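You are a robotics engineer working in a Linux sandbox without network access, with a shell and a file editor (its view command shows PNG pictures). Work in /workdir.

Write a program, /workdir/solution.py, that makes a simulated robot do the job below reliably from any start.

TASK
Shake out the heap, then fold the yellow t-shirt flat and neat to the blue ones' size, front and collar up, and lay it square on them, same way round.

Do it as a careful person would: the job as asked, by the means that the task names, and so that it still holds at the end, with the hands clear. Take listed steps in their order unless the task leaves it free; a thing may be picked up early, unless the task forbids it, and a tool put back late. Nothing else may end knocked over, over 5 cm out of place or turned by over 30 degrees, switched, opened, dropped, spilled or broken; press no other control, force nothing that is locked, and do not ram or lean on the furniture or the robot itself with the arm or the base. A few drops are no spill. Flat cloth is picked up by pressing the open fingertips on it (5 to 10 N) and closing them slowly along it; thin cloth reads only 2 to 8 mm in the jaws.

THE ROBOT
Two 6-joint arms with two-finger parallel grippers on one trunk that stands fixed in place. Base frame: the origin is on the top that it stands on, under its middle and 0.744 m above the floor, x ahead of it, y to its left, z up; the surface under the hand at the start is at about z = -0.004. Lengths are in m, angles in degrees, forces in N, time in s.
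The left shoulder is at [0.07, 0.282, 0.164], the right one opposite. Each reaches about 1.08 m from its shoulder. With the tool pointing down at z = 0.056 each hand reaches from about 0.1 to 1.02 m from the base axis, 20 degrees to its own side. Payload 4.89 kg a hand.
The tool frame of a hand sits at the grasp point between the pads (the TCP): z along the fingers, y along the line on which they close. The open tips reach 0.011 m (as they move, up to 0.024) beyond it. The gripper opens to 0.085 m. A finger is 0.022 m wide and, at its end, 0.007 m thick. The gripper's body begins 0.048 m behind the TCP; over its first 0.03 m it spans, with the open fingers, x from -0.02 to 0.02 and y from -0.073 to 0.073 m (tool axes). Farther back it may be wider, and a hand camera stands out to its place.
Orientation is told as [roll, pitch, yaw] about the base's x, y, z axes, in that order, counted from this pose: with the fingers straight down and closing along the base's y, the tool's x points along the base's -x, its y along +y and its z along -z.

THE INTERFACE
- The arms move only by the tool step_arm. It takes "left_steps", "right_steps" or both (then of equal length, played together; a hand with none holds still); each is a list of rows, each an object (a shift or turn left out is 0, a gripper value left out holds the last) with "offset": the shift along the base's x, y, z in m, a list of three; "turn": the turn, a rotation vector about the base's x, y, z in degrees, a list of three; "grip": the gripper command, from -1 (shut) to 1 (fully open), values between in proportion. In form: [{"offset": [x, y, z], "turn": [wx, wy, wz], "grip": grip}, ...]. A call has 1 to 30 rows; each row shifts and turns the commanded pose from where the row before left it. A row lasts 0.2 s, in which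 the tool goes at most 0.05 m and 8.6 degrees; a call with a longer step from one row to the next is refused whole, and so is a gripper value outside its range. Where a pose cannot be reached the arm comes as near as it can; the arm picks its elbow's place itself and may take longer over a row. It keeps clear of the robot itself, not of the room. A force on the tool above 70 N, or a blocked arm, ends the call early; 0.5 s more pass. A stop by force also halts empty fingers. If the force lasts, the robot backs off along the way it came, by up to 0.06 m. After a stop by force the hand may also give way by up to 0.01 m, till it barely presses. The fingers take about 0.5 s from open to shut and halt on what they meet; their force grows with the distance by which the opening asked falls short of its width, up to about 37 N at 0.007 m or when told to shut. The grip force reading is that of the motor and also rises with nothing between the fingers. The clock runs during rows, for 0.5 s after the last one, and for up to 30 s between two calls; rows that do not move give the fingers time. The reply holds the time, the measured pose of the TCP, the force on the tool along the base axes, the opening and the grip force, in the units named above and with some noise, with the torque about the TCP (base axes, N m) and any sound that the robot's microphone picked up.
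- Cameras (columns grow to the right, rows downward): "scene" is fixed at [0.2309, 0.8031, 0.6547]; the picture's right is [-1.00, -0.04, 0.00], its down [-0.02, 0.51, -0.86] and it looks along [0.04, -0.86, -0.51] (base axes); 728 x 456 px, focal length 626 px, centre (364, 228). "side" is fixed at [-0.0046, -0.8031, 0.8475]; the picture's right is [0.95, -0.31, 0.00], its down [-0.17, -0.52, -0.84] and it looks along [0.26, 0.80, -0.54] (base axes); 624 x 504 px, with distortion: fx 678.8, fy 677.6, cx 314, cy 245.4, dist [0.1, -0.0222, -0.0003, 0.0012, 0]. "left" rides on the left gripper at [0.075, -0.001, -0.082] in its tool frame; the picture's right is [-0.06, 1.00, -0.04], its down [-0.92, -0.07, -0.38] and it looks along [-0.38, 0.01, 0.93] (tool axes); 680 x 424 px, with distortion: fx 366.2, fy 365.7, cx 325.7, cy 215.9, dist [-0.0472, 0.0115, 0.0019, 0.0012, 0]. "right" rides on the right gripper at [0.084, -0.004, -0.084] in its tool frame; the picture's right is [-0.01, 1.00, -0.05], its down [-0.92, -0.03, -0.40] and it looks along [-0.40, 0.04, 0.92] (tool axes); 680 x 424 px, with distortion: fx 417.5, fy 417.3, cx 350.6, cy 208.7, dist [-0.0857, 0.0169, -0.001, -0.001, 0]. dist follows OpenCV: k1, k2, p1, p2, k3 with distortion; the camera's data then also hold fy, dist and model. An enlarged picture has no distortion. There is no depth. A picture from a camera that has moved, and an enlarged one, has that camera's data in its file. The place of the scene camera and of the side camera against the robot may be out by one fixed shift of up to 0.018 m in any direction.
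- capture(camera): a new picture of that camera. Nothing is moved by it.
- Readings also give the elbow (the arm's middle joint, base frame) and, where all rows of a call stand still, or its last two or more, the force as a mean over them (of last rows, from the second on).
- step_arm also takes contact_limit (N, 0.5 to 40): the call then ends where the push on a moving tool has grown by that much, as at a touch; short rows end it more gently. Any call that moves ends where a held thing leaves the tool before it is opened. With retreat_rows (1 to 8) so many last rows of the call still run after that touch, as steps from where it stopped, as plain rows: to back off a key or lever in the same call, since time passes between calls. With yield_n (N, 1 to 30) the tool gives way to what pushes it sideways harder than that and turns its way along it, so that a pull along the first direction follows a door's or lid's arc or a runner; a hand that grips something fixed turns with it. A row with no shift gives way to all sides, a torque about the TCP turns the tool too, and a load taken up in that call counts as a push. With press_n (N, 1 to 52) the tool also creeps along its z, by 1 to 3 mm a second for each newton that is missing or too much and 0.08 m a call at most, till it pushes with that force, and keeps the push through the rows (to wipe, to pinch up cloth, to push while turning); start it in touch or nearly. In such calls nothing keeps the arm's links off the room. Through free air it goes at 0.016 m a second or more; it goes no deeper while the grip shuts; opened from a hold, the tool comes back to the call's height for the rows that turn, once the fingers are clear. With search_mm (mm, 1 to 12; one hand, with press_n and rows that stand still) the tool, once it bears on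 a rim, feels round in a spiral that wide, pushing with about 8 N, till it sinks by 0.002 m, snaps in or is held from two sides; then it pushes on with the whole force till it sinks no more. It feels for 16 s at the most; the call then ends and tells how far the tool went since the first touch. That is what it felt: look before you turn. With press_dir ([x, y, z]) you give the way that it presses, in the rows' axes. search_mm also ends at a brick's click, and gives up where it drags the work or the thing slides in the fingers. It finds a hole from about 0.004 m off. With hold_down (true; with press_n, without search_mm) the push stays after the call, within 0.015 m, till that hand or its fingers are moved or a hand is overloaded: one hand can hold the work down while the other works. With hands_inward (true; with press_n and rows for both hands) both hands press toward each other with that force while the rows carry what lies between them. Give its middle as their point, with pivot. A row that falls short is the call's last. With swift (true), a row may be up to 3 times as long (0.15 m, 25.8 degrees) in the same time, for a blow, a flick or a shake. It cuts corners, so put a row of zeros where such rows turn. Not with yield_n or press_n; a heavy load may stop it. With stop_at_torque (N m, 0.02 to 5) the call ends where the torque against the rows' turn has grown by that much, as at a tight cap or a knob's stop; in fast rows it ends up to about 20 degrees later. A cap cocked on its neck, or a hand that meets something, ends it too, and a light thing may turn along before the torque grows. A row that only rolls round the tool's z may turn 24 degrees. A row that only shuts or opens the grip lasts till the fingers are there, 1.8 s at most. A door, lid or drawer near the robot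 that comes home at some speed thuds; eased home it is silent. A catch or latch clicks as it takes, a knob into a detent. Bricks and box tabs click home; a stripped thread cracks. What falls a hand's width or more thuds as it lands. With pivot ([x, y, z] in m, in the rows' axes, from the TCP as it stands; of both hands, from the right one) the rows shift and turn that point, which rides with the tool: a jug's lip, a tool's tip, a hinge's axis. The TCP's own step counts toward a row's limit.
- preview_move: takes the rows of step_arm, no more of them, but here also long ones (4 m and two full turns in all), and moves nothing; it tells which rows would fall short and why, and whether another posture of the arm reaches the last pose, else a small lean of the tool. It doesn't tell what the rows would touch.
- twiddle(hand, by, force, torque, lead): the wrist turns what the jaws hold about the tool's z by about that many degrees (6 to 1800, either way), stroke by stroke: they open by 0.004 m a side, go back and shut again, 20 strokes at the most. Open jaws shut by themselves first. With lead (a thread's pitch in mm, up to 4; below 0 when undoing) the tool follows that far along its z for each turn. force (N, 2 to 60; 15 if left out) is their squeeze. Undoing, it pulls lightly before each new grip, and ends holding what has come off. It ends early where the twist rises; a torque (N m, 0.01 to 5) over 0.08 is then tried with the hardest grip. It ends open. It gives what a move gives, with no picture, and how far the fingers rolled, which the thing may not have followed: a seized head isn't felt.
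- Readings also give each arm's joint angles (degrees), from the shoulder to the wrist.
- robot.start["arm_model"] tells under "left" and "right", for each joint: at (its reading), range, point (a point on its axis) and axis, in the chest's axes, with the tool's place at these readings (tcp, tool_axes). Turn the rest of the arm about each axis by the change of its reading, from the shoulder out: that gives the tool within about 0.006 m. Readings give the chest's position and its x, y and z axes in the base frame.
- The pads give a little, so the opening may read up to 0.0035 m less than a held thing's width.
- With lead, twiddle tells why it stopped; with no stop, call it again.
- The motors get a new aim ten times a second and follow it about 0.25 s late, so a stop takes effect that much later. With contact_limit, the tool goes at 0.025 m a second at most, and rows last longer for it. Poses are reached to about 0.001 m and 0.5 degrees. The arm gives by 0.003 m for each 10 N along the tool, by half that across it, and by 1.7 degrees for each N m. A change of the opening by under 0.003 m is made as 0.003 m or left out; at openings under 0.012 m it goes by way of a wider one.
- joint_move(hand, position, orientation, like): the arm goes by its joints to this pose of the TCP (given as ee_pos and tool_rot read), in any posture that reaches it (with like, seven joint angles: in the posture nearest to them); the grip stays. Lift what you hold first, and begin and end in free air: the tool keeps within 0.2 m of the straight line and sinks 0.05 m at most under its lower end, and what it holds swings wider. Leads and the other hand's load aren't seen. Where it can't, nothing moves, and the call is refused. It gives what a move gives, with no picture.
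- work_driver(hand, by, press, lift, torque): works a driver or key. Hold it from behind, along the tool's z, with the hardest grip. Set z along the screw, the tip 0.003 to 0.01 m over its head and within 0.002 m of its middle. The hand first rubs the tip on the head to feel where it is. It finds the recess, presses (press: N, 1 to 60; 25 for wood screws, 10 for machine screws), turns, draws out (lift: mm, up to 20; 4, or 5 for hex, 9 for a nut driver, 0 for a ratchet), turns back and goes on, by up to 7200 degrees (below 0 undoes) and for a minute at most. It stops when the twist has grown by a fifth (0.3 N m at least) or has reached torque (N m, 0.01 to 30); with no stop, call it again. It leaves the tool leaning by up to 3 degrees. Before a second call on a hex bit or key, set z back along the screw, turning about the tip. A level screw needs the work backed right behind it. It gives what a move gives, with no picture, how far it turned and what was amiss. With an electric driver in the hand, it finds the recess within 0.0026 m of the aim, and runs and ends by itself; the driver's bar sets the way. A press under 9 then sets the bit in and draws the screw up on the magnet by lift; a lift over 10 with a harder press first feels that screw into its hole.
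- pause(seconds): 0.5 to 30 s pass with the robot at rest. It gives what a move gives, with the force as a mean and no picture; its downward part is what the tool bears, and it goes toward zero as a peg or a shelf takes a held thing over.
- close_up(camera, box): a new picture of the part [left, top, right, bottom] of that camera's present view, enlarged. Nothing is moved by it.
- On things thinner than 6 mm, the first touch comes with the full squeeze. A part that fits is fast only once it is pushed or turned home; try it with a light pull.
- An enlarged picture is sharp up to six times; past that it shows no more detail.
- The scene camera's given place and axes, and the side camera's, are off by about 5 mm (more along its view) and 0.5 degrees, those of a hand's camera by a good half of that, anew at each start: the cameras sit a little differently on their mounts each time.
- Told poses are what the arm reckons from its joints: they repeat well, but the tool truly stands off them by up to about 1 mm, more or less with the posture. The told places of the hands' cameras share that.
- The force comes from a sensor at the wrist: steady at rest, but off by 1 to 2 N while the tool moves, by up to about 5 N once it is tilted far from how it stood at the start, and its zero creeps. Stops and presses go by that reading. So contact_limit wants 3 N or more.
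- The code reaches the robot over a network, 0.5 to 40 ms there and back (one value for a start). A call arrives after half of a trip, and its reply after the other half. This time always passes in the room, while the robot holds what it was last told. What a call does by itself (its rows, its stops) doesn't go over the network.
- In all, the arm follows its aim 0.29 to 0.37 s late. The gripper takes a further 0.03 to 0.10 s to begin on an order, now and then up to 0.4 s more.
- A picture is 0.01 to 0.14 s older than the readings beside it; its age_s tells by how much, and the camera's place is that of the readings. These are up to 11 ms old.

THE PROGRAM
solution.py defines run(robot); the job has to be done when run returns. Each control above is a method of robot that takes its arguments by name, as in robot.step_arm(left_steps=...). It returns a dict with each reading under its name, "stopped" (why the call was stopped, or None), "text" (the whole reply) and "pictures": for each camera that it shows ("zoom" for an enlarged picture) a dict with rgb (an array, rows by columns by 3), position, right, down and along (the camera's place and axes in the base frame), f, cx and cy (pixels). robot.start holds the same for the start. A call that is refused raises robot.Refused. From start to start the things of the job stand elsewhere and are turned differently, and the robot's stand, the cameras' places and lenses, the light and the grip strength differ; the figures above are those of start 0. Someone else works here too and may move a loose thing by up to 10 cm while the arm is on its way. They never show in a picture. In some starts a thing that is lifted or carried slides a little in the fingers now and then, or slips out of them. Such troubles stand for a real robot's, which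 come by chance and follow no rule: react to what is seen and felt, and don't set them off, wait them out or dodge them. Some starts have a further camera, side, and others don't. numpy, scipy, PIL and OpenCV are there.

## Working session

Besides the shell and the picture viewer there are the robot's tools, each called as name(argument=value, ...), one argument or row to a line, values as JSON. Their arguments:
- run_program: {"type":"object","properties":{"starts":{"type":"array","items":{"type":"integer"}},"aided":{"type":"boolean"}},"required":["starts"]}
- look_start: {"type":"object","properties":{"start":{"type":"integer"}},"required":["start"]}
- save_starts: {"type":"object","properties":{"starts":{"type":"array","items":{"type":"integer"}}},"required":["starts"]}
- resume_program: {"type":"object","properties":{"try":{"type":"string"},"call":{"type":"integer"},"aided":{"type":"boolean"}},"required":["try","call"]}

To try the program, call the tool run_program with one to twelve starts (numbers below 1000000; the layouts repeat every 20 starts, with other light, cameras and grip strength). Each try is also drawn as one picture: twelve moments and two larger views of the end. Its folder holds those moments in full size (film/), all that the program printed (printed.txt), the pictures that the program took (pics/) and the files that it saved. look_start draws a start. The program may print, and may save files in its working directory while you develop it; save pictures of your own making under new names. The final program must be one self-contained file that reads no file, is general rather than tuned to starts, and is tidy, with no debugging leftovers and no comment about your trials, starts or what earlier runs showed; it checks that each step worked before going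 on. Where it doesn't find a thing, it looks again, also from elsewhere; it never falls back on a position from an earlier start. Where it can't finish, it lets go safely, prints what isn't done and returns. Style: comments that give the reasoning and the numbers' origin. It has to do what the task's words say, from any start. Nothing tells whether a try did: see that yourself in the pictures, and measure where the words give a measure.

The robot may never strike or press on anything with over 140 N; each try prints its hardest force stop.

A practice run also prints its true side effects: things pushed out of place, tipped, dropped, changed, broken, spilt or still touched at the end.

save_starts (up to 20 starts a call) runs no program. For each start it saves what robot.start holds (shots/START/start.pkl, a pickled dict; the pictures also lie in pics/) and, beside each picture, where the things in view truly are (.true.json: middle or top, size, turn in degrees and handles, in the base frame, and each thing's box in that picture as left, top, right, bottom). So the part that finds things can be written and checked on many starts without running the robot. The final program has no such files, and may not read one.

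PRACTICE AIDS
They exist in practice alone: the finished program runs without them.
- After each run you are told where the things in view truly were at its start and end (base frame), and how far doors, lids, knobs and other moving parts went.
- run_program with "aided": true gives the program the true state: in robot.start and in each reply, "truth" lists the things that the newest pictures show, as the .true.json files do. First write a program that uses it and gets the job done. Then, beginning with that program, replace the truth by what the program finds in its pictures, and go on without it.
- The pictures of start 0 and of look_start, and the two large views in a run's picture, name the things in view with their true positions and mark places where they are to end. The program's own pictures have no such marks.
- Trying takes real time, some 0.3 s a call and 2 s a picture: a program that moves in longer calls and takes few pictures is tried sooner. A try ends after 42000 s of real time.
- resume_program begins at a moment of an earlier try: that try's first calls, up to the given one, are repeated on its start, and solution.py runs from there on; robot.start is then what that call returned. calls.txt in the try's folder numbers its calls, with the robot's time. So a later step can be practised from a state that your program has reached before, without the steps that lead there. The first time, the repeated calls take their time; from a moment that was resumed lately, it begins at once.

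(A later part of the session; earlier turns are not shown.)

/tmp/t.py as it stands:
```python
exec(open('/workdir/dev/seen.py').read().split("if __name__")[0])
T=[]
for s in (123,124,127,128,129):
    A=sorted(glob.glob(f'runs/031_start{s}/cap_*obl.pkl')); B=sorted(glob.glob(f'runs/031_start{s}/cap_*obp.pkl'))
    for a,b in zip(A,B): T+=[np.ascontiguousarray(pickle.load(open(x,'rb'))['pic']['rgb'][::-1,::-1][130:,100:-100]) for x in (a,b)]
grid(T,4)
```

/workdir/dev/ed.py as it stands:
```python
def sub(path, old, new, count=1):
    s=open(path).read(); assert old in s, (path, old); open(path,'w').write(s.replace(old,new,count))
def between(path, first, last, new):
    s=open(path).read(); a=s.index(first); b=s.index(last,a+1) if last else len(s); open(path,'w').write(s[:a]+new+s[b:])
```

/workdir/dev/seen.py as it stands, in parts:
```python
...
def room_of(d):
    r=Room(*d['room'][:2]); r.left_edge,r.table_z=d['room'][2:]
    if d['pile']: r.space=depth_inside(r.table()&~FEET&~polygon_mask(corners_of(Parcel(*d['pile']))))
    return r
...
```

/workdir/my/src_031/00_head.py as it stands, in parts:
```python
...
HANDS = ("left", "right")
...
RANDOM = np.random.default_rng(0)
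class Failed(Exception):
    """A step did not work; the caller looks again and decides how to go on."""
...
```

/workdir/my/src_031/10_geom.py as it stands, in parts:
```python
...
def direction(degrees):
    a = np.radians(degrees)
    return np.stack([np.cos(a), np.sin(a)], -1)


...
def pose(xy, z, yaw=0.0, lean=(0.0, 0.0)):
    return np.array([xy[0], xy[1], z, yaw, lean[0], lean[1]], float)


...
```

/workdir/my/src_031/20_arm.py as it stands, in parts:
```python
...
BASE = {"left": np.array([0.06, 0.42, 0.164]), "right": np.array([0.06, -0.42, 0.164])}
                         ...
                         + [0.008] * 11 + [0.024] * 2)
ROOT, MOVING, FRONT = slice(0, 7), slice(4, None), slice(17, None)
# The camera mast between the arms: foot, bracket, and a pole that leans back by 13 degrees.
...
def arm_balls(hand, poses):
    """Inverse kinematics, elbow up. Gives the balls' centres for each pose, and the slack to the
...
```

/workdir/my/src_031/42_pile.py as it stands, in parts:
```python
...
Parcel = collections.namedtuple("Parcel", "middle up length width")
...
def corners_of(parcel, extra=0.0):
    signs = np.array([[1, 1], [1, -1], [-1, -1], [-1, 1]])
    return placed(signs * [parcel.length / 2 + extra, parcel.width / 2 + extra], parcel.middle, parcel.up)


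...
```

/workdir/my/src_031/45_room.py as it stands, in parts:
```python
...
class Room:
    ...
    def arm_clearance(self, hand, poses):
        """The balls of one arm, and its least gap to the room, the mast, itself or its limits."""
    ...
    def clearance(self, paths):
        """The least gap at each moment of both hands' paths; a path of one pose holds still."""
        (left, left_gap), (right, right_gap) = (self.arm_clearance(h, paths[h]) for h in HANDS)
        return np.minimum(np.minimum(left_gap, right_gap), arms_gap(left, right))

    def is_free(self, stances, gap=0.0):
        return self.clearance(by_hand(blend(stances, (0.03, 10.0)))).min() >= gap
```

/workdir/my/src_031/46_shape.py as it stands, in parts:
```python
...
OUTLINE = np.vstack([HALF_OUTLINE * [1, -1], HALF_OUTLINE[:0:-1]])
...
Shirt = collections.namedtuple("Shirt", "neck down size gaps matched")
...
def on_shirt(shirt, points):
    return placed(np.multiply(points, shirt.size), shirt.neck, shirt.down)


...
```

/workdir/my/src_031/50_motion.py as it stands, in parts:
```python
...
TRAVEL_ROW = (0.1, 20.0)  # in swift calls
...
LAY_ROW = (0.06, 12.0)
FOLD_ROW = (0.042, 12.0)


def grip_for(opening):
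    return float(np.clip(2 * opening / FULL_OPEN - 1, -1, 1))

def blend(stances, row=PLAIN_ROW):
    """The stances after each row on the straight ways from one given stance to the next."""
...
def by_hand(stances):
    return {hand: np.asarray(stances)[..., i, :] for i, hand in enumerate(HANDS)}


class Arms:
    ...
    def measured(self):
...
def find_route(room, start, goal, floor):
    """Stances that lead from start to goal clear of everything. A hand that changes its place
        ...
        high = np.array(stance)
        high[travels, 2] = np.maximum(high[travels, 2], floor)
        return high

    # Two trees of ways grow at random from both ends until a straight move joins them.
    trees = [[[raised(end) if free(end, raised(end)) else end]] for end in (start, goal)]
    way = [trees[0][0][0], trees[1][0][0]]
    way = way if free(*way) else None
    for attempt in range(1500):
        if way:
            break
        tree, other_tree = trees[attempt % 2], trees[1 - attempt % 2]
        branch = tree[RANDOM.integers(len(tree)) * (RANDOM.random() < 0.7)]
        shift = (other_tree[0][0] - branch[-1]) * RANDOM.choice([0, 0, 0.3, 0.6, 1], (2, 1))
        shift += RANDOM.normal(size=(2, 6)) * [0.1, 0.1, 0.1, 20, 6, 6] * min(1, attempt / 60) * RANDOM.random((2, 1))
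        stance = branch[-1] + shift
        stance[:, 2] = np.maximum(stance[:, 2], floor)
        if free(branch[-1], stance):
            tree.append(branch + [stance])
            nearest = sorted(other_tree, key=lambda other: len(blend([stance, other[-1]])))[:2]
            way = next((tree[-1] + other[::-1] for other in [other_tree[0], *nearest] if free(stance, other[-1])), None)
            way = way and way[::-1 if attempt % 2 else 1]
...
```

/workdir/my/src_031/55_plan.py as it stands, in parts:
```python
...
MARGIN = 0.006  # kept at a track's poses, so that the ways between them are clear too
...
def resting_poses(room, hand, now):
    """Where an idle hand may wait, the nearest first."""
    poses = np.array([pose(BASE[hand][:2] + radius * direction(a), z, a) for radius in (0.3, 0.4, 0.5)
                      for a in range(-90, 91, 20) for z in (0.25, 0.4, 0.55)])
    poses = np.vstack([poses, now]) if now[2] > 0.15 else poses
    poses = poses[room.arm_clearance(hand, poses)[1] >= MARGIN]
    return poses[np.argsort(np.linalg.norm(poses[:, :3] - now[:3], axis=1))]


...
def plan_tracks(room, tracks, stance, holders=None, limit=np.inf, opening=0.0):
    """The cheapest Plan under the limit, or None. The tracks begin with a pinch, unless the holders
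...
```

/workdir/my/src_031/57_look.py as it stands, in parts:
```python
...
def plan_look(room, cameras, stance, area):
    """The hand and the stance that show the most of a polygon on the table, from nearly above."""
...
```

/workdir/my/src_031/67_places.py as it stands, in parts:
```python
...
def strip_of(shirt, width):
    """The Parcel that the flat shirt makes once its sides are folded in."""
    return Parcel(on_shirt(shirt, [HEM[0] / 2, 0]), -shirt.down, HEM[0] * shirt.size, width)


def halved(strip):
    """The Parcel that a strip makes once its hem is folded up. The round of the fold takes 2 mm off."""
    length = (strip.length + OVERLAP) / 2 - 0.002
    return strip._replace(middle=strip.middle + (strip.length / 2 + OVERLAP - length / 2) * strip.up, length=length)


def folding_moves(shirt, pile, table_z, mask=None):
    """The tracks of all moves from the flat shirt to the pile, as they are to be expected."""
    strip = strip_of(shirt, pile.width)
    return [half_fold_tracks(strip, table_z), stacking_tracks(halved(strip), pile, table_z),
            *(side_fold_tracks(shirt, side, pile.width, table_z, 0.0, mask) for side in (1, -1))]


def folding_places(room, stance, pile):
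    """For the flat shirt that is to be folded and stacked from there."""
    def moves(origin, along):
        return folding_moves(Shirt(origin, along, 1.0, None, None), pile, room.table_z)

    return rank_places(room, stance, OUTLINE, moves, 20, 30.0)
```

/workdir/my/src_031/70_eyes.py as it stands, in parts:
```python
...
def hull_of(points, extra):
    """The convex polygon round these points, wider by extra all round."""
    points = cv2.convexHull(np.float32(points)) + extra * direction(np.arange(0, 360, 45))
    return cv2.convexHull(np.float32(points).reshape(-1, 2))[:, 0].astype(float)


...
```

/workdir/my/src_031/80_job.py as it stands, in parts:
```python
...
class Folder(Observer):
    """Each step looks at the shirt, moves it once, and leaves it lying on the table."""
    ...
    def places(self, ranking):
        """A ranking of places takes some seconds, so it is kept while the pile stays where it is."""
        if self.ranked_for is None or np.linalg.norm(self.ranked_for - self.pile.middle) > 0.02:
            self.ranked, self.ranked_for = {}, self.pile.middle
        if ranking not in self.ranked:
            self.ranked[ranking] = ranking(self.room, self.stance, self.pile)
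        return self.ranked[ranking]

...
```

```bash
cd /workdir && cat > dev/t51.py <<'E'
exec(open('/workdir/dev/seen.py').read().split("if __name__")[0])
run='runs/031_start139'
d=pickle.load(open(run+'/seen_119_blue_stack.pkl','rb')); room=room_of(d); P=Parcel(*d['pile'])
class R: pass
r=R(); r.start=pickle.load(open(run+'/start.pkl','rb')); b=Folder(r); b.room=room; b.pile=P
b.reading=pickle.load(open(run+'/cap_128_right_stage.pkl','rb'))['last']; b.stance=b.measured(); print(b.stance, b.reading['left_joint angles'], b.reading['right_joint angles'])
print(room.clearance(by_hand([b.stance])))
hand,goal=plan_look(room,b.cameras,b.stance,hull_of(corners_of(P),0.035)); print(hand,goal,room.clearance(by_hand([goal])))
for k in range(3):
    t=time.time()
    try: print(np.array(find_route(room,b.stance,goal,0.12)).reshape(-1,12))
    except Failed as e: print(e)
    print(time.time()-t)
w=blend([b.stance,goal],(0.03,10.0))
for h in HANDS: print(h,room.arm_clearance(h,by_hand(w)[h])[1], arm_balls(h,by_hand(w)[h])[1])
print(room.clearance(by_hand(w)))
E
python3 dev/t51.py
```

```text
[[   0.159   -0.098    0.117 -106.9     -0.067    0.125]
 [   0.088   -0.203    0.115   68.688  -40.021   22.669]] [64.4, 11.7, 0.0, 112.7, 124.6, 90.0, -42.5] [88.1, -12.4, 0.0, 142.6, 104.6, 129.6, 28.7]
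[0.027]
left [[   0.197   -0.221    0.376 -120.      -5.437  -16.601]
 [   0.231   -0.89     0.55   -70.       0.       0.   ]] [0.014]
the arms have no free way to their next place
3.9646921157836914
the arms have no free way to their next place
3.7003633975982666
the arms have no free way to their next place
3.8067939281463623
left [0.107 0.128 0.15  0.164 0.168 0.168 0.167 0.167 0.167 0.166 0.164 0.163 0.162 0.16  0.159 0.158 0.156 0.151 0.139 0.128 0.116 0.105 0.094 0.082 0.071 0.06  0.048 0.037] [0.171 0.17  0.169 0.169 0.168 0.168 0.167 0.167 0.167 0.166 0.164 0.163 0.162 0.16  0.159 0.158 0.156 0.151 0.139 0.128 0.116 0.105 0.094 0.082 0.071 0.06  0.048 0.037]
right [ 0.011 -0.01  -0.025 -0.033 -0.036 -0.031 -0.04  -0.039 -0.034 -0.026 -0.026 -0.079 -0.046 -0.036 -0.031 -0.019  0.01   0.04   0.07   0.095  0.102  0.108  0.113  0.118  0.121  0.124  0.101  0.07 ] [ 0.054  0.055  0.056  0.053  0.024 -0.005 -0.026 -0.026 -0.026 -0.026 -0.026 -0.079 -0.046 -0.036 -0.031 -0.019  0.01   0.04   0.07   0.095  0.102  0.108  0.113  0.118  0.121  0.124  0.101  0.07 ]
[ 0.011 -0.01  -0.025 -0.033 -0.036 -0.031 -0.04  -0.039 -0.034 -0.026 -0.026 -0.079 -0.046 -0.036 -0.031 -0.019 -0.05  -0.061 -0.069 -0.074 -0.076 -0.076 -0.074 -0.068 -0.057 -0.042 -0.019  0.014]
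```

```bash
cd /workdir && python3 - <<'E'
exec(open('dev/ed.py').read())
sub('src/20_arm.py','slice(17, None)','slice(17, -2)')
E
grep -n "FRONT" src/*.py; cat my/t49.txt | cut -c1-200 | awk '$0 ~ /99/' ; time python3 dev/t20.py 0 17 1 4 8 19
```

```text
src/20_arm.py:16:ROOT, MOVING, FRONT = slice(0, 7), slice(4, None), slice(17, -2)
src/45_room.py:36:                ball_gap(balls[:, FRONT], KEEP_OUT[FRONT], balls[:, ROOT], KEEP_OUT[ROOT])]
src/55_plan.py:101:        over_cloth = np.linalg.norm(rest_balls[0, FRONT, None, :2] - way[:, :2], axis=-1).min() < 0.2
src/55_plan.py:103:                ball_gap(balls, BALL_RADII, rest_balls[:, FRONT], BALL_RADII[FRONT] + gap).min() >= 0:
31 (10,18,9) pile [ 0.3  -0.42] 7 cpu 128 n 609 | 98 [0.2  0.01] 2 gap 0.082 [4, 99, 1, 1] [1. 0. 1. 1.]
43 (10,13,8) pile [ 0.32 -0.46] 23 cpu 118 n 629 | 98 [0.21 0.01] -1 gap 0.082 [4, 99, 1, 1] [1. 0. 1. 1.]
46 (10,18,4) pile [ 0.3  -0.42] -0 cpu 119 n 621 | 99 [0.2 0. ] 2 gap 0.082 [4, 99, 1, 1] [1. 0. 1. 1.]
59 (15,11,14) pile [ 0.45 -0.24] -94 cpu 18 n 99 | 21 [ 0.35 -0.08] 66 gap 0.028 [6, 7, 2, 1] [1. 1. 1. 1.]
0 pile [ 0.31 -0.33] -16 cpu 51 n 226 | 39 [ 0.32 -0.12] 60 gap 0.077 [6, 28, 2, 1] [1. 1. 1. 1.] | 39 [ 0.31 -0.13] 60 gap 0.079 [7, 28, 2, 1] [1. 1. 1. 1.]
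17 pile [ 0.32 -0.34] -21 cpu 36 n 167 | 29 [0.19 0.02] 10 gap 0.043 [4, 20, 1, 2] [1. 1. 1. 1.] | 29 [0.19 0.03] 9 gap 0.045 [4, 20, 1, 2] [1.  1.  1.  0.6]
1 pile [ 0.37 -0.07] -36 cpu 69 n 138 | 133 [0.47 0.32] -149 gap -0.013 [41, 19, 11, 16] [1.  1.  0.9 1. ] | 133 [0.47 0.32] -149 gap -0.007 [49, 19, 10, 23] [0.9 1.  0.9 1. ]
4 pile [ 0.29 -0.27] 12 cpu 57 n 174 | 69 [ 0.39 -0.11] 124 gap 0.023 [26, 21, 4, 3] [1. 1. 1. 1.] | 69 [ 0.38 -0.11] 122 gap 0.022 [26, 21, 4, 3] [1. 1. 1. 1.]
8 pile [ 0.44 -0.32] 56 cpu 44 n 91 | 61 [ 0.37 -0.2 ] 109 gap -0.001 [26, 4, 3, 2] [0.9 1.  1.  1. ] | 62 [ 0.37 -0.2 ] 109 gap 0.006 [28, 4, 3, 2] [1. 1. 1. 1.]
19 pile [ 0.23 -0.18] -17 cpu 78 n 219 | 61 [ 0.26 -0.04] 60 gap 0.046 [15, 20, 17, 3] [1. 1. 1. 1.] | 61 [ 0.26 -0.03] 59 gap 0.050 [15, 20, 22, 4] [1. 1. 1. 1.]
real	3m19.251s
user	5m54.183s
sys	0m0.437s
```

```bash
cd /workdir && cat > dev/t52.py <<'E'
# collects route problems: ends of folding moves <-> look stances
exec(open('/workdir/dev/t20.py').read().split("def job")[0])
class R: pass
r=R(); r.start=pickle.load(open('runs/031_start139/start.pkl','rb')); cams=Folder(r).cameras
def job(k):
    room,P=room_of(k); Rk=folding_places(room,st,P); out=[]; rng=np.random.default_rng(k)
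    for p in [Rk[0],Rk[min(5,len(Rk)-1)],Rk[min(15,len(Rk)-1)],Rk[min(40,len(Rk)-1)]]:
        shirt=Shirt(p.origin,p.along,1.0,None,None); mv=folding_moves(shirt,P,0); now=st
        strip=strip_of(shirt,P.width)
        for tracks,area in ((None,on_shirt(shirt,OUTLINE)),(mv[2],on_shirt(shirt,OUTLINE)),(mv[3],corners_of(strip)),(mv[0],corners_of(halved(strip))),(None,corners_of(P)),(mv[1],corners_of(P)),(None,corners_of(P))):
            if tracks is not None:
                q=plan_tracks(room,tracks,now)
                if not q: continue
                out.append((k,now,q.stances[0],0.11)); now=q.stances[-1]
            h,s=plan_look(room,cams,now,hull_of(area,0.035))
            if h: out.append((k,now,s,0.12)); now=s
    return out,[tuple(p) for p in Rk]
if __name__=='__main__':
    with Pool(2) as p: res=p.map(job,sorted(L),1)
    pickle.dump(sum([r[0] for r in res],[]),open('my/routes.pkl','wb')); pickle.dump([r[1] for r in res],open('my/places.pkl','wb')); print(sum(len(r[0]) for r in res))
E
time python3 dev/t52.py
```

```text
880
real	7m34.003s
user	14m4.276s
sys	0m0.653s
```

```bash
cd /workdir && cat > dev/t53.py <<'E'
exec(open('/workdir/dev/t20.py').read().split("def job")[0])
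Q=pickle.load(open('my/routes.pkl','rb')); rooms={k:room_of(k)[0] for k in L}
if len(sys.argv)>1: exec(open(sys.argv[1]).read())
def job(q):
    k,a,b,f=q; t=time.process_time()
    try: r=find_route(rooms[k],a,b,f); n=len(blend([r[0],*np.repeat(r[1:-1],2,0),r[-1]],TRAVEL_ROW))
    except Failed: n=-1
    return n,time.process_time()-t
with Pool(2) as p: res=np.array(p.map(job,Q,8))
ok=res[:,0]>0; print('fail',np.flatnonzero(~ok),'rows mean',res[ok,0].mean(),np.percentile(res[ok,0],[50,90,99,100]),'cpu mean',res[:,1].mean(),np.percentile(res[:,1],[50,90,99,100]))
for i in np.flatnonzero(~ok): print(Q[i][0],Q[i][1].ravel(),Q[i][2].ravel())
E
python3 dev/t53.py
cat > my/route2.py <<'E'
def find_route(room, start, goal, floor):
    travels = np.abs(goal - start)[:, [0, 1, 3]].max(1) > 0.005
    needed = min(0.004, room.clearance(by_hand([start, goal])).min() - 0.002)

    def free(a, b):
        return room.is_free([a, b], needed)

    def raised(stance):
        high = np.array(stance)
        high[travels, 2] = np.maximum(high[travels, 2], floor)
        return high

    trees = [[[raised(end) if free(end, raised(end)) else end]] for end in (start, goal)]
    way = [trees[0][0][0], trees[1][0][0]]
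    way = way if free(*way) else None
    for attempt in range(3000):
        if way:
            break
        tree, other_tree = trees[attempt % 2], trees[1 - attempt % 2]
        branch = tree[RANDOM.integers(len(tree)) * (RANDOM.random() < 0.7)]
        boldness = min(1, attempt / 60)
        aim = np.where(RANDOM.random((2, 1)) < boldness / 2, [RANDOM.choice(RESTS[hand]) for hand in HANDS], other_tree[0][0])
        shift = (aim - branch[-1]) * RANDOM.choice([0, 0, 0.3, 0.6, 1], (2, 1))
        shift += RANDOM.normal(size=(2, 6)) * [0.1, 0.1, 0.1, 20, 6, 6] * boldness * RANDOM.random((2, 1))
        stance = branch[-1] + shift
        stance[:, 2] = np.maximum(stance[:, 2], floor)
        if free(branch[-1], stance):
            tree.append(branch + [stance])
            nearest = sorted(other_tree, key=lambda other: len(blend([stance, other[-1]])))[:2]
            way = next((tree[-1] + other[::-1] for other in [other_tree[0], *nearest] if free(stance, other[-1])), None)
            way = way and way[::-1 if attempt % 2 else 1]
    if not way:
        raise Failed("the arms have no free way to their next place")
    route, i = [start, way[0]], 0
    while i < len(way) - 1:
        i = next(j for j in range(len(way) - 1, i, -1) if j == i + 1 or free(way[i], way[j]))
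        route.append(way[i])
    return [start] + [b for a, b in zip(route, route[1:] + [goal]) if np.abs(b - a).max() > 1e-6]
RESTS={hand:np.array([pose(BASE[hand][:2] + radius * direction(a), z, a) for radius in (0.3, 0.4, 0.5) for a in range(-90, 91, 20) for z in (0.25, 0.4, 0.55)]) for hand in HANDS}
E
python3 dev/t53.py my/route2.py
```

```text
fail [] rows mean 7.422727272727273 [ 7. 13. 17. 22.] cpu mean 0.007268151861363637 [0.002 0.01  0.12  0.239]
fail [] rows mean 7.5125 [ 7.5  13.   17.21 23.  ] cpu mean 0.008110515270454545 [0.002 0.01  0.134 0.386]
```

```bash
cd /workdir && python3 dev/t51.py | head -20; sed -e 's#^Q=pickle.load(open(.my/routes.pkl.,.rb.));#Q=pickle.load(open("my/routes.pkl","rb")); g=np.random.default_rng(0); Q=[(q[0],q[1],(lambda c:c[g.integers(len(c))])([p[2] for p in Q if p[0]==q[0]]),q[3]) for q in Q*3];#' dev/t53.py > dev/t54.py; python3 dev/t54.py; python3 dev/t54.py my/route2.py; sed -e "s#^run=#exec(open('my/route2.py').read()); run=#" dev/t51.py > /tmp/t.py; python3 /tmp/t.py | head -30
```

```text
[[   0.159   -0.098    0.117 -106.9     -0.067    0.125]
 [   0.088   -0.203    0.115   68.688  -40.021   22.669]] [64.4, 11.7, 0.0, 112.7, 124.6, 90.0, -42.5] [88.1, -12.4, 0.0, 142.6, 104.6, 129.6, 28.7]
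[0.027]
left [[   0.197   -0.221    0.376 -120.      -5.437  -16.601]
 [   0.231   -0.89     0.55   -70.       0.       0.   ]] [0.014]
the arms have no free way to their next place
4.057692766189575
[[   0.159   -0.098    0.117 -106.9     -0.067    0.125    0.088   -0.203    0.115   68.688  -40.021   22.669]
 [   0.159   -0.098    0.12  -106.9     -0.067    0.125    0.088   -0.203    0.12    68.688  -40.021   22.669]
 [   0.331   -0.203    0.363 -114.785   -2.738  -21.675    0.055   -0.211    0.362  -22.287  -33.894   21.861]
 [   0.245   -0.029    0.143 -115.5     -3.099   -0.187    0.386   -0.425    0.348  -51.464  -14.168    7.105]
 [   0.158   -0.098    0.12  -106.734   -0.067    0.16     0.279   -0.896    0.558  -75.513    2.324   -0.153]
 [   0.197   -0.221    0.376 -120.      -5.437  -16.601    0.231   -0.89     0.55   -70.       0.       0.   ]]
3.6219515800476074
[[   0.159   -0.098    0.117 -106.9     -0.067    0.125    0.088   -0.203    0.115   68.688  -40.021   22.669]
 [   0.159   -0.098    0.12  -106.9     -0.067    0.125    0.088   -0.203    0.12    68.688  -40.021   22.669]
 [   0.15    -0.001    0.12   -97.17    -7.292   -3.3      0.201   -0.257    0.287   19.365  -36.08    12.301]
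 [   0.213    0.043    0.359  -97.545   -9.626  -11.096    0.402   -0.475    0.407  -65.342   -8.973    5.6  ]
 [   0.237    0.044    0.338 -103.633   -7.899  -11.065    0.212   -0.85     0.521 -102.903    1.329    2.179]
 [   0.197   -0.221    0.376 -120.      -5.437  -16.601    0.231   -0.89     0.55   -70.       0.       0.   ]]
fail [] rows mean 8.163257575757576 [ 8. 13. 19. 26.] cpu mean 0.009679431986363642 [0.002 0.007 0.131 1.614]
fail [] rows mean 8.295454545454545 [ 8.   13.   21.61 33.  ] cpu mean 0.007157533892424243 [0.002 0.008 0.099 0.618]
[[   0.159   -0.098    0.117 -106.9     -0.067    0.125]
 [   0.088   -0.203    0.115   68.688  -40.021   22.669]] [64.4, 11.7, 0.0, 112.7, 124.6, 90.0, -42.5] [88.1, -12.4, 0.0, 142.6, 104.6, 129.6, 28.7]
[0.027]
left [[   0.197   -0.221    0.376 -120.      -5.437  -16.601]
 [   0.231   -0.89     0.55   -70.       0.       0.   ]] [0.014]
[[   0.159   -0.098    0.117 -106.9     -0.067    0.125    0.088   -0.203    0.115   68.688  -40.021   22.669]
 [   0.159   -0.098    0.12  -106.9     -0.067    0.125    0.088   -0.203    0.12    68.688  -40.021   22.669]
 [   0.195    0.127    0.244  -34.387    1.725   -0.089    0.198   -0.211    0.304   56.127  -15.417    9.192]
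 [   0.225   -0.169    0.122  -88.011    6.658    1.458    0.447   -0.571    0.499  -16.755   -1.173   -1.627]
 [   0.164   -0.1      0.121 -107.029    0.171    0.323    0.232   -0.895    0.55   -69.709    0.128   -0.079]
 [   0.197   -0.221    0.376 -120.      -5.437  -16.601    0.231   -0.89     0.55   -70.       0.       0.   ]]
0.39595603942871094
[[   0.159   -0.098    0.117 -106.9     -0.067    0.125    0.088   -0.203    0.115   68.688  -40.021   22.669]
 [   0.159   -0.098    0.12  -106.9     -0.067    0.125    0.088   -0.203    0.12    68.688  -40.021   22.669]
 [   0.491    0.345    0.214   25.568   -3.286  -11.992    0.458   -0.139    0.407   37.103    1.456    2.137]
 [   0.346    0.603    0.311   42.514    1.736   -0.329    0.209   -0.881    0.566  -69.254    0.147    0.135]
 [   0.197   -0.221    0.376 -120.      -5.437  -16.601    0.231   -0.89     0.55   -70.       0.       0.   ]]
0.2574462890625
[[   0.159   -0.098    0.117 -106.9     -0.067    0.125    0.088   -0.203    0.115   68.688  -40.021   22.669]
 [   0.159   -0.098    0.12  -106.9     -0.067    0.125    0.088   -0.203    0.12    68.688  -40.021   22.669]
 [   0.576    0.522    0.273   11.372   -2.389   -0.762    0.037   -0.215    0.24    61.627  -30.191   11.832]
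 [   0.34     0.219    0.26   -58.749    0.256    7.412    0.369   -0.309    0.168   20.646  -19.82    11.707]
 [   0.085   -0.114    0.466 -119.993    0.156   -2.506    0.303   -0.85     0.486  -75.738    4.08    -5.201]
 [   0.197   -0.221    0.376 -120.      -5.437  -16.601    0.231   -0.89     0.55   -70.       0.       0.   ]]
0.3184683322906494
left [0.107 0.128 0.15  0.164 0.168 0.168 0.167 0.167 0.167 0.166 0.164 0.163 0.162 0.16  0.159 0.158 0.156 0.151 0.139 0.128 0.116 0.105 0.094 0.082 0.071 0.06  0.048 0.037] [0.171 0.17  0.169 0.169 0.168 0.168 0.167 0.167 0.167 0.166 0.164 0.163 0.162 0.16  0.159 0.158 0.156 0.151 0.139 0.128 0.116 0.105 0.094 0.082 0.071 0.06  0.048 0.037]
right [ 0.011 -0.01  -0.025 -0.033 -0.036 -0.03  -0.034 -0.026 -0.026 -0.026 -0.026 -0.079 -0.046 -0.036 -0.031 -0.019  0.01   0.04   0.07   0.095  0.102  0.108  0.113  0.118  0.121  0.124  0.101  0.07 ] [ 0.054  0.055  0.056  0.053  0.024 -0.005 -0.026 -0.026 -0.026 -0.026 -0.026 -0.079 -0.046 -0.036 -0.031 -0.019  0.01   0.04   0.07   0.095  0.102  0.108  0.113  0.118  0.121  0.124  0.101  0.07 ]
[ 0.011 -0.01  -0.025 -0.033 -0.036 -0.03  -0.034 -0.026 -0.026 -0.026 -0.026 -0.079 -0.046 -0.036 -0.031 -0.019 -0.05  -0.061 -0.069 -0.074 -0.076 -0.076 -0.074 -0.068 -0.057 -0.042 -0.019  0.014]
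```

```bash
cd /workdir && python3 - <<'E'
exec(open('dev/ed.py').read())
sub('src/50_motion.py','''FOLD_ROW = (0.042, 12.0)
''','''FOLD_ROW = (0.042, 12.0)
# Easy poses all round each arm's base, for a hand to wait in or to pass through.
RESTS = {hand: np.array([pose(BASE[hand][:2] + radius * direction(a), z, a) for radius in (0.3, 0.4, 0.5)
                         for a in range(-90, 91, 20) for z in (0.25, 0.4, 0.55)]) for hand in HANDS}
''')
sub('src/50_motion.py','range(1500)','range(3000)')
between('src/50_motion.py','        shift = (other_tree[0][0]','        stance = branch[-1] + shift','''        boldness = min(1, attempt / 60)
        aim = np.where(RANDOM.random((2, 1)) < boldness / 2, [RANDOM.choice(RESTS[h]) for h in HANDS], other_tree[0][0])
        shift = (aim - branch[-1]) * RANDOM.choice([0, 0, 0.3, 0.6, 1], (2, 1))
        shift += RANDOM.normal(size=(2, 6)) * [0.1, 0.1, 0.1, 20, 6, 6] * boldness * RANDOM.random((2, 1))
''')
between('src/55_plan.py','    poses = np.array([pose(BASE[hand][:2] + radius','    poses = poses[room.arm_clearance(hand, poses)[1] >= MARGIN]','''    poses = np.vstack([RESTS[hand], now]) if now[2] > 0.15 else RESTS[hand]
''')
E
grep -n -B4 -A3 "stopped\|Stopped\|force" runs/031_start121/log.txt | cut -c1-330 | grep -v contact_limit | head -40; cat dev/t50.py
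```

```text
10-[   49   15.5 #9]   7r swift=True l:[0.317,0.7268,0.5497] F[0.1,-0.1,-0.1] o85.3 r:[0.1117,0.129,0.3749] F[0.4,-0.6,-0.1] o85.3
11-[   50   15.5 #10]   cap right  [[0.013, 0.132, 0.003], [0.039, 0.135, -0.004], [0.125, 0.096, -0.005], [-0.024, 0.237, -0.004]] [0.073, 0.186, -0.004] 0.22 0.095
12-[   54   19.6 #11]   15r swift=True l:[0.42,0.1104,0.0632] F[0.2,-0.1,0.7] o39.9 r:[0.0602,-0.02,0.3995] F[0.3,-0.2,-0.1] o85.3
13-[   55   20.5 #12]   1r l:[0.4199,0.1104,0.0385] F[0.3,-0.2,0.5] o39.9 r:[0.0603,-0.0201,0.3995] F[0.4,-0.1,-0.2] o85.3
15-[   57   23.5 #14]   1r l:[0.4198,0.1104,0.063] F[-0.4,-0.1,-0.9] o39.9 r:[0.0605,-0.0202,0.3995] F[0.6,-0.3,-0.2] o85.3
16-[   57   23.5 #14] >> calibrate left [0.034, 0.166]
17-[   58   25.6 #15]   7r swift=True l:[0.0459,0.0628,0.4377] F[-0.5,1.5,-1.1] o85.3 r:[0.1624,-0.1378,0.3998] F[-0.2,-0.2,-0.5] o85.3
--
84-[  855  142.6 #59]   1r l:[0.4099,0.3473,0.0172] F[-1.7,-0.4,7.3] o48.7 r:[0.3343,0.1022,0.0175] F[-0.4,-1.3,4.5] o48.1
85-[  878  144.3 #60]   5r l:[0.3881,0.3464,0.0208] F[1.5,-0.1,3.1] o2.3 r:[0.3184,0.1161,0.0212] F[0.6,-0.2,1.8] o2.3
86-[  878  144.3 #60] == pinch True cpu 0.0
87-[  906  147.0 #61]   10r swift=True l:[0.0369,0.1616,0.4153] F[0.0,0.3,-0.2] o2.3 r:[0.1551,-0.0496,0.417] F[-0.1,-0.4,0.1] o2.3
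89-[  921  148.6 #62] == pull_taut 0.258 cpu 0.0
90-[  929  149.5 #63]   1r l:[0.0338,0.1692,0.4164] F[0.1,-0.8,-0.3] o2.3 r:[0.1584,-0.0575,0.4166] F[-0.4,0.0,-0.6] o2.3
91-[  946  151.4 #64]   6r swift=True l:[0.0348,0.1687,0.4167] F[0.0,-0.6,-0.5] o2.3 r:[0.1587,-0.057,0.4171] F[-0.8,0.2,-0.5] o2.3
--
103-[ 1029  165.4 #71]   1r l:[0.0442,0.1561,0.0182] F[-1.2,1.4,4.2] o48.1 r:[0.1804,-0.0692,0.0178] F[-0.3,-0.7,4.9] o48.3
104-[ 1059  167.1 #72]   5r l:[0.0623,0.1678,0.0219] F[-0.9,-0.4,-0.2] o3.2 r:[0.1979,-0.058,0.021] F[-0.6,-0.7,1.8] o3.2
105-[ 1059  167.1 #72] == pinch True cpu 0.0
106-[ 1098  169.7 #73]   9r swift=True l:[-0.1379,0.089,0.4638] F[1.3,-1.1,0.6] o3.2 r:[-0.0009,-0.1464,0.4636] F[0.0,-0.1,-0.5] o2.7
108-[ 1116  171.3 #74] == pull_taut 0.282 cpu 0.0
109-[ 1128  172.5 #75]   2r l:[-0.1454,0.0935,0.4639] F[0.5,-0.8,0.1] o3.2 r:[-0.0013,-0.155,0.4629] F[-0.5,0.5,-0.1] o2.7
110-[ 1149  174.3 #76]   6r swift=True l:[-0.1456,0.0931,0.4642] F[1.2,-1.5,-0.1] o3.2 r:[-0.0014,-0.1556,0.4627] F[-0.5,0.8,-0.4] o2.7
--
194-[ 1835  274.0 #125] >> draw_out [-0.259, -0.966] 0.028
195-[ 1835  274.0 #125] == best_laying [[0.335, ['left'], '<(11, 2, 6)>'], [[[[0.345, 0.551], [0.009, 1.0], 0.028, 0.0]], [0.236, 0.053], [-0.259, -0.966]]] cpu 0.0
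196-[ 1837  277.1 #126]   7r swift=True l:[0.3434,0.5464,0.064] F[-0.3,0.5,1.0] o48.3 r:[0.4941,-0.1704,0.2502] F[-0.3,0.1,0.3] o22.1
197-[ 1842  278.4 #127]   3r l:[0.3437,0.5471,0.0171] F[-2.8,-1.4,12.6] o49.1 r:[0.494,-0.1703,0.2502] F[-0.3,0.1,0.1] o22.1
198:[ 1851  279.6 #128]   5r l:[0.3448,0.5381,0.022] F[1.0,0.9,3.5] o2.3 r:[0.494,-0.1704,0.2502] F[0.0,-0.4,-0.2] o22.1 stops so far: 1, the hardest at 101 N stopped in row 4 (left hand): the force on the tool passed its limit at 101 N (the readings are from after the stop); the commanded pose is now the measured one
199:[ 1851  279.6 #128] !! pinch Failed('stopped in row 4 (left hand): the force on the tool passed its limit at 101 N (the readings are from after the stop); the commanded pose is now the measured one')
200:[ 1851  279.6 #128] !! draw_out Failed('stopped in row 4 (left hand): the force on the tool passed its limit at 101 N (the readings are from after the stop); the commanded pose is now the measured one')
201-[ 1851  279.6 #128] >> free_the_hands
202-[ 1858  280.5 #129]   1r l:[0.3449,0.5386,0.0204] F[-2.4,-0.1,7.4] o2.3 r:[0.494,-0.1703,0.2502] F[0.1,-0.1,0.0] o22.1 stops so far: 1, the hardest at 101 N
203-[ 1872  282.6 #130]   1r l:[0.345,0.5385,0.0211] F[-0.2,0.2,-0.1] o44.1 r:[0.494,-0.1703,0.2502] F[-0.1,0.1,0.3] o22.1 stops so far: 1, the hardest at 101 N
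# pinches: lean, force, opening
exec(open('/workdir/dev/lib.py').read())
rows=[]
for run in sorted(sys.argv[2:]):
    calls=[]; tag=''
    for l in open(run+'/log.txt'):
        if '>>' in l: tag=l.split('>>')[1].split()[0]
        H=re.findall(r'([lr]):(\[[^\]]*\]) F(\[[^\]]*\]) o([\d.]+)',l)
        if H: calls.append((l.split(']')[1].split()[0],[(np.array(eval(p)),np.array(eval(F)),float(o)) for h,p,F,o in H],tag,int(re.search(r'#(\d+)',l)[1])))
    for i,c in enumerate(calls):
        act=[k for k in (0,1) if i and calls[i-1][1][k][2]>35 and c[1][k][2]<15 and c[1][k][0][2]<0.08]
        if not act: continue
        j=i-1
        while calls[j][1][act[0]][0][2]<calls[i-1][1][act[0]][0][2]+0.02: j-=1
        d=np.linalg.norm(c[1][0][0]-c[1][1][0]); kind=c[2] if c[2]!='fold' else 'half' if d<0.2 else 'side'
        for k in act:
            ab,at,sh=calls[j][1][k],calls[i-1][1][k],c[1][k]; out=unit(at[0][:2]-sh[0][:2]); lean=np.degrees(np.arcsin(np.clip((ab[0][:2]-at[0][:2])/0.03,-1,1)))
            away=perp(out)*np.sign(perp(out)@(sh[0][:2]-c[1][1-k][0][:2]))
            rows.append((kind,run[5:],c[3],'lr'[k],round(lean@away),round(lean@out),round(at[1][2]-ab[1][2],1),round(sh[1][2]-ab[1][2],1),at[2],sh[2]))
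pickle.dump(rows,open('/tmp/pinches.pkl','wb'))
for r in sorted([r for r in rows if r[0]==sys.argv[1]],key=lambda r:r[-1]): print(*r[1:4],'side',r[4],'out',r[5],'F',r[6],r[7],'wide',r[8],'->',r[9])
```

```bash
cd /workdir && python3 dev/t50.py none runs/02[0-9]_start* runs/03*_start* 2>&1 | tail -3; python3 - <<'E'
import pickle, numpy as np
R=pickle.load(open('/tmp/pinches.pkl','rb')); print(len(R))
F=np.array([r[6] for r in R]); G=np.array([r[7] for r in R]); O=np.array([r[9] for r in R]); K=np.array([r[0] for r in R])
for lo,hi in ((-5,2),(2,4),(4,6),(6,8),(8,10),(10,12),(12,15),(15,99)):
    m=(F>=lo)&(F<hi); print(lo,hi,m.sum(),'after',np.round(np.percentile(G[m],[50,90,100]),1) if m.any() else '', 'miss',(O[m]<0.6).sum(), {k:int((K[m]==k).sum()) for k in set(K[m])})
E
```

```text
806
-5 2 53 after [0.  2.1 9.2] miss 4 {np.str_(''): 1, np.str_('draw_out'): 16, np.str_('lay_flat'): 12, np.str_('half'): 8, np.str_('stack'): 4, np.str_('side'): 9, np.str_('spread_by_ends'): 3}
2 4 239 after [ 0.8  3.3 14.6] miss 3 {np.str_(''): 7, np.str_('draw_out'): 35, np.str_('lay_flat'): 76, np.str_('half'): 25, np.str_('stack'): 5, np.str_('side'): 62, np.str_('spread_by_ends'): 29}
4 6 260 after [ 1.3  3.8 10. ] miss 2 {np.str_(''): 5, np.str_('draw_out'): 41, np.str_('lay_flat'): 72, np.str_('half'): 33, np.str_('stack'): 10, np.str_('side'): 49, np.str_('spread_by_ends'): 50}
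6 8 141 after [3.1 6.5 9.8] miss 1 {np.str_(''): 4, np.str_('draw_out'): 23, np.str_('lay_flat'): 20, np.str_('half'): 17, np.str_('stack'): 18, np.str_('side'): 30, np.str_('spread_by_ends'): 29}
8 10 75 after [ 5.4  9.4 12.9] miss 1 {np.str_(''): 2, np.str_('draw_out'): 20, np.str_('lay_flat'): 5, np.str_('half'): 9, np.str_('stack'): 15, np.str_('side'): 13, np.str_('spread_by_ends'): 11}
10 12 25 after [ 6.6  9.6 11.5] miss 0 {np.str_('draw_out'): 8, np.str_('lay_flat'): 1, np.str_('half'): 2, np.str_('stack'): 6, np.str_('side'): 3, np.str_('spread_by_ends'): 5}
12 15 11 after [10.4 14.  15.7] miss 0 {np.str_('spread_by_ends'): 1, np.str_('side'): 2, np.str_('draw_out'): 2, np.str_('stack'): 6}
15 99 2 after [16.4 18.  18.4] miss 0 {np.str_('stack'): 2}
```

```bash
cd /workdir && python3 dev/t50.py half runs/02[5-9]_start* runs/03*_start* | awk '{print}' | head -40; grep -n "stopped in" runs/014_start61/log.txt | cut -c1-200; for s in 122 134; do grep -h "!!\|>> \|folded_square" runs/031_start$s/log.txt | cut -c1-190; done
```

```text
031_start128 88 l side 9 out -9 F 4.5 1.3 wide 53.6 -> 1.6
030_start104 83 r side 17 out 2 F 9.1 2.6 wide 41.6 -> 1.7
031_start138 162 r side 8 out -10 F 2.2 1.3 wide 47.7 -> 1.9
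031_start124 108 l side 29 out -8 F 8.2 0.8 wide 44.0 -> 2.0
031_start128 95 l side 9 out -7 F 5.4 0.0 wide 43.6 -> 2.0
031_start128 102 l side 9 out -8 F 5.6 0.0 wide 45.2 -> 2.0
031_start123 123 l side 10 out -9 F 4.2 2.1 wide 54.0 -> 2.1
031_start123 123 r side 11 out -11 F 4.7 0.8 wide 47.7 -> 2.1
031_start123 130 r side 11 out -10 F 3.8 -0.3 wide 43.7 -> 2.1
030_start103 148 l side 1 out 0 F 4.8 1.5 wide 48.8 -> 2.3
030_start103 148 r side 10 out 1 F 4.5 0.8 wide 48.8 -> 2.3
031_start123 137 r side 11 out -10 F 4.5 0.4 wide 42.4 -> 2.3
031_start139 113 r side 10 out -11 F 5.8 1.7 wide 40.0 -> 2.3
027_start92 19 l side 18 out 2 F 3.9 -0.3 wide 48.4 -> 2.4
030_start110 89 l side 11 out -1 F 2.9 0.0 wide 50.0 -> 2.4
030_start105 97 r side 19 out -1 F 4.1 1.3 wide 45.7 -> 2.5
031_start124 115 l side 31 out -11 F 5.8 0.5 wide 41.2 -> 2.5
030_start104 90 r side 18 out 2 F 9.9 3.4 wide 41.6 -> 2.6
030_start112 99 l side 1 out 0 F 6.0 4.0 wide 50.0 -> 2.7
029_start92 29 l side 19 out 10 F 2.4 1.6 wide 46.8 -> 2.8
030_start106 81 r side -1 out 0 F 7.6 3.7 wide 47.6 -> 2.8
031_start138 162 l side 11 out 0 F 10.5 6.0 wide 51.2 -> 3.1
029_start92 29 r side 1 out 0 F 4.9 4.9 wide 52.8 -> 3.2
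030_start106 81 l side 11 out 0 F 7.4 3.9 wide 52.2 -> 3.2
030_start112 99 r side 10 out 1 F 3.6 3.3 wide 52.7 -> 3.2
030_start116 160 l side 1 out -1 F 3.9 1.4 wide 53.2 -> 3.2
031_start128 95 r side 9 out -1 F 7.6 0.8 wide 39.6 -> 3.2
031_start127 83 r side 10 out 2 F 7.5 1.2 wide 40.3 -> 3.4
030_start101 148 r side 19 out 1 F 2.7 0.7 wide 51.3 -> 3.5
027_start92 19 r side 20 out 2 F 4.9 1.3 wide 48.4 -> 3.6
030_start104 90 l side -1 out -2 F 8.5 4.1 wide 46.5 -> 3.6
030_start105 97 l side -1 out 0 F 4.0 3.2 wide 55.4 -> 3.6
030_start110 89 r side 0 out 0 F 5.5 0.5 wide 44.8 -> 3.6
030_start111 91 l side 1 out -1 F 7.9 2.7 wide 40.8 -> 3.6
031_start123 130 l side 10 out 0 F 4.7 1.2 wide 48.1 -> 3.6
031_start124 108 r side 18 out 0 F 3.9 2.0 wide 51.2 -> 3.6
031_start128 88 r side 11 out -1 F 6.6 1.8 wide 43.2 -> 3.6
031_start134 90 r side -2 out -3 F 5.7 2.8 wide 50.3 -> 3.7
031_start138 169 r side 10 out -10 F 2.2 0.7 wide 50.8 -> 3.7
030_start116 160 r side 8 out -1 F 2.9 0.6 wide 47.2 -> 4.0
14:[   41   19.6 #13]   8r contact_limit=4.0 l:[0.42,0.1105,0.0166] F[0.4,0.0,1.8] o40.4 r:[0.317,-0.1134,0.2502] F[-0.3,0.1,-0.4] o85.2 stopped in row 8 (left hand): the force on the tool changed by 
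87:[  692  118.1 #66]   4r l:[0.3381,0.4079,0.0214] F[0.1,-2.2,8.4] o2.9 r:[0.1945,-0.0085,0.0209] F[0.1,-0.3,2.4] o2.9 stops so far: 1, the hardest at 93 N stopped in row 4 (left hand): the force on 
[   44   21.8 #16] >> calibrate left [0.259, -0.075]
[   48   26.9 #20] >> calibrate right [0.259, -0.075]
[   53   32.3 #24] >> free_the_hands
[   55   33.9 #26] >> draw_out [0.0, 0.0] 0.04
[  219   52.8 #35] >> draw_out [0.707, 0.707] 0.028
[  338   70.2 #44] >> spread_by_ends [0.707, 0.707]
[  511   93.4 #55] >> lay_flat [[0.259, 0.039], [0.893, -0.451], 0.948, '<(168,)>', '<(168,)>'] False
[  685  140.1 #68] >> fold [[0.297, -0.105], [0.573, 0.82], 0.973, '<(168,)>', '<(168,)>']
[  845  176.5 #86] !! folded_square Failed('something sticks out of the folded shirt')
[  847  178.2 #88] !! folded_square Failed('something sticks out of the folded shirt')
[  847  178.2 #88] !! fold Failed('something sticks out of the folded shirt')
[  847  178.2 #88] >> free_the_hands
[  850  180.0 #90] >> draw_out [0.0, 0.0] 0.04
[  980  198.9 #99] >> draw_out [0.707, 0.707] 0.028
[ 1117  216.8 #108] >> spread_by_ends [0.707, 0.707]
[ 1313  239.4 #119] >> draw_out [0.5, -0.866] 0.028
[ 1434  260.3 #129] >> draw_out [0.707, 0.707] 0.028
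[ 1533  278.4 #138] >> spread_by_ends [0.707, 0.707]
[ 1675  300.3 #150] >> lay_flat [[0.258, 0.022], [0.891, -0.454], 0.959, '<(168,)>', '<(168,)>'] False
[ 1792  321.5 #161] >> lay_flat [[0.24, 0.002], [0.993, 0.118], 0.992, '<(168,)>', '<(168,)>'] True
[ 1929  349.5 #173] >> fold [[0.359, -0.116], [0.295, 0.955], 1.01, '<(168,)>', '<(168,)>']
[   36   17.2 #12] >> calibrate left [0.198, 0.125]
[   41   22.1 #16] >> calibrate right [0.198, 0.125]
[   46   27.5 #20] >> free_the_hands
[   50   29.5 #22] >> draw_out [0.0, 0.0] 0.04
[  276   53.4 #33] >> draw_out [0.5, -0.866] 0.028
[  412   71.1 #42] >> spread_by_ends [0.5, -0.866]
[  570   95.0 #53] >> lay_flat [[0.506, 0.169], [-0.69, -0.724], 0.994, '<(168,)>', '<(168,)>'] False
[  904  151.6 #65] >> fold [[0.259, 0.001], [0.496, 0.868], 1.019, '<(168,)>', '<(168,)>']
[ 1123  190.1 #86] == folded_square [[0.37, 0.185], [-0.492, -0.87], 0.437, 0.162] cpu 0.0
[ 1250  204.3 #94] !! folded_square Failed('the folded shirt measures 0.246 by 0.198 m, not 0.225 by 0.162 m')
[ 1252  206.5 #96] !! folded_square Failed('the folded shirt measures 0.303 by 0.189 m, not 0.225 by 0.162 m')
[ 1252  206.5 #96] !! fold Failed('the folded shirt measures 0.303 by 0.189 m, not 0.225 by 0.162 m')
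[ 1252  206.5 #96] >> free_the_hands
[ 1255  208.7 #98] >> draw_out [0.0, 0.0] 0.04
[ 1398  225.7 #107] >> draw_out [0.5, -0.866] 0.028
[ 1497  243.0 #116] >> spread_by_ends [0.5, -0.866]
[ 1636  267.1 #128] >> lay_flat [[0.378, -0.175], [0.001, 1.0], 1.028, '<(168,)>', '<(168,)>'] True
[ 1796  294.5 #140] >> lay_flat [[0.241, -0.013], [0.456, 0.89], 1.02, '<(168,)>', '<(168,)>'] False
[ 1937  321.3 #152] >> fold [[0.242, -0.026], [0.508, 0.862], 1.015, '<(168,)>', '<(168,)>']
[ 2092  359.7 #172] == folded_square [[0.344, 0.168], [-0.552, -0.834], 0.435, 0.154] cpu 0.0
[ 2175  374.7 #180] == folded_square [[0.276, 0.064], [-0.5, -0.866], 0.212, 0.157] cpu 0.0
[ 2175  374.7 #180] >> stack [[0.276, 0.064], [-0.5, -0.866], 0.212, 0.157]
```

```bash
cd /workdir && python3 dev/seen.py 5 0.28 1.25 runs/031_start122/seen_06[0-9]_y* runs/031_start122/seen_07*_y* runs/031_start122/seen_08[0-8]_y* runs/031_start122/seen_17*_y* runs/031_start134/seen_06*_y* runs/031_start134/seen_07*_y* runs/031_start134/seen_08*_y* runs/031_start134/seen_09[0-6]_y*  runs/031_start134/seen_1[5-8]*_y*
```

```text
(no output)
```

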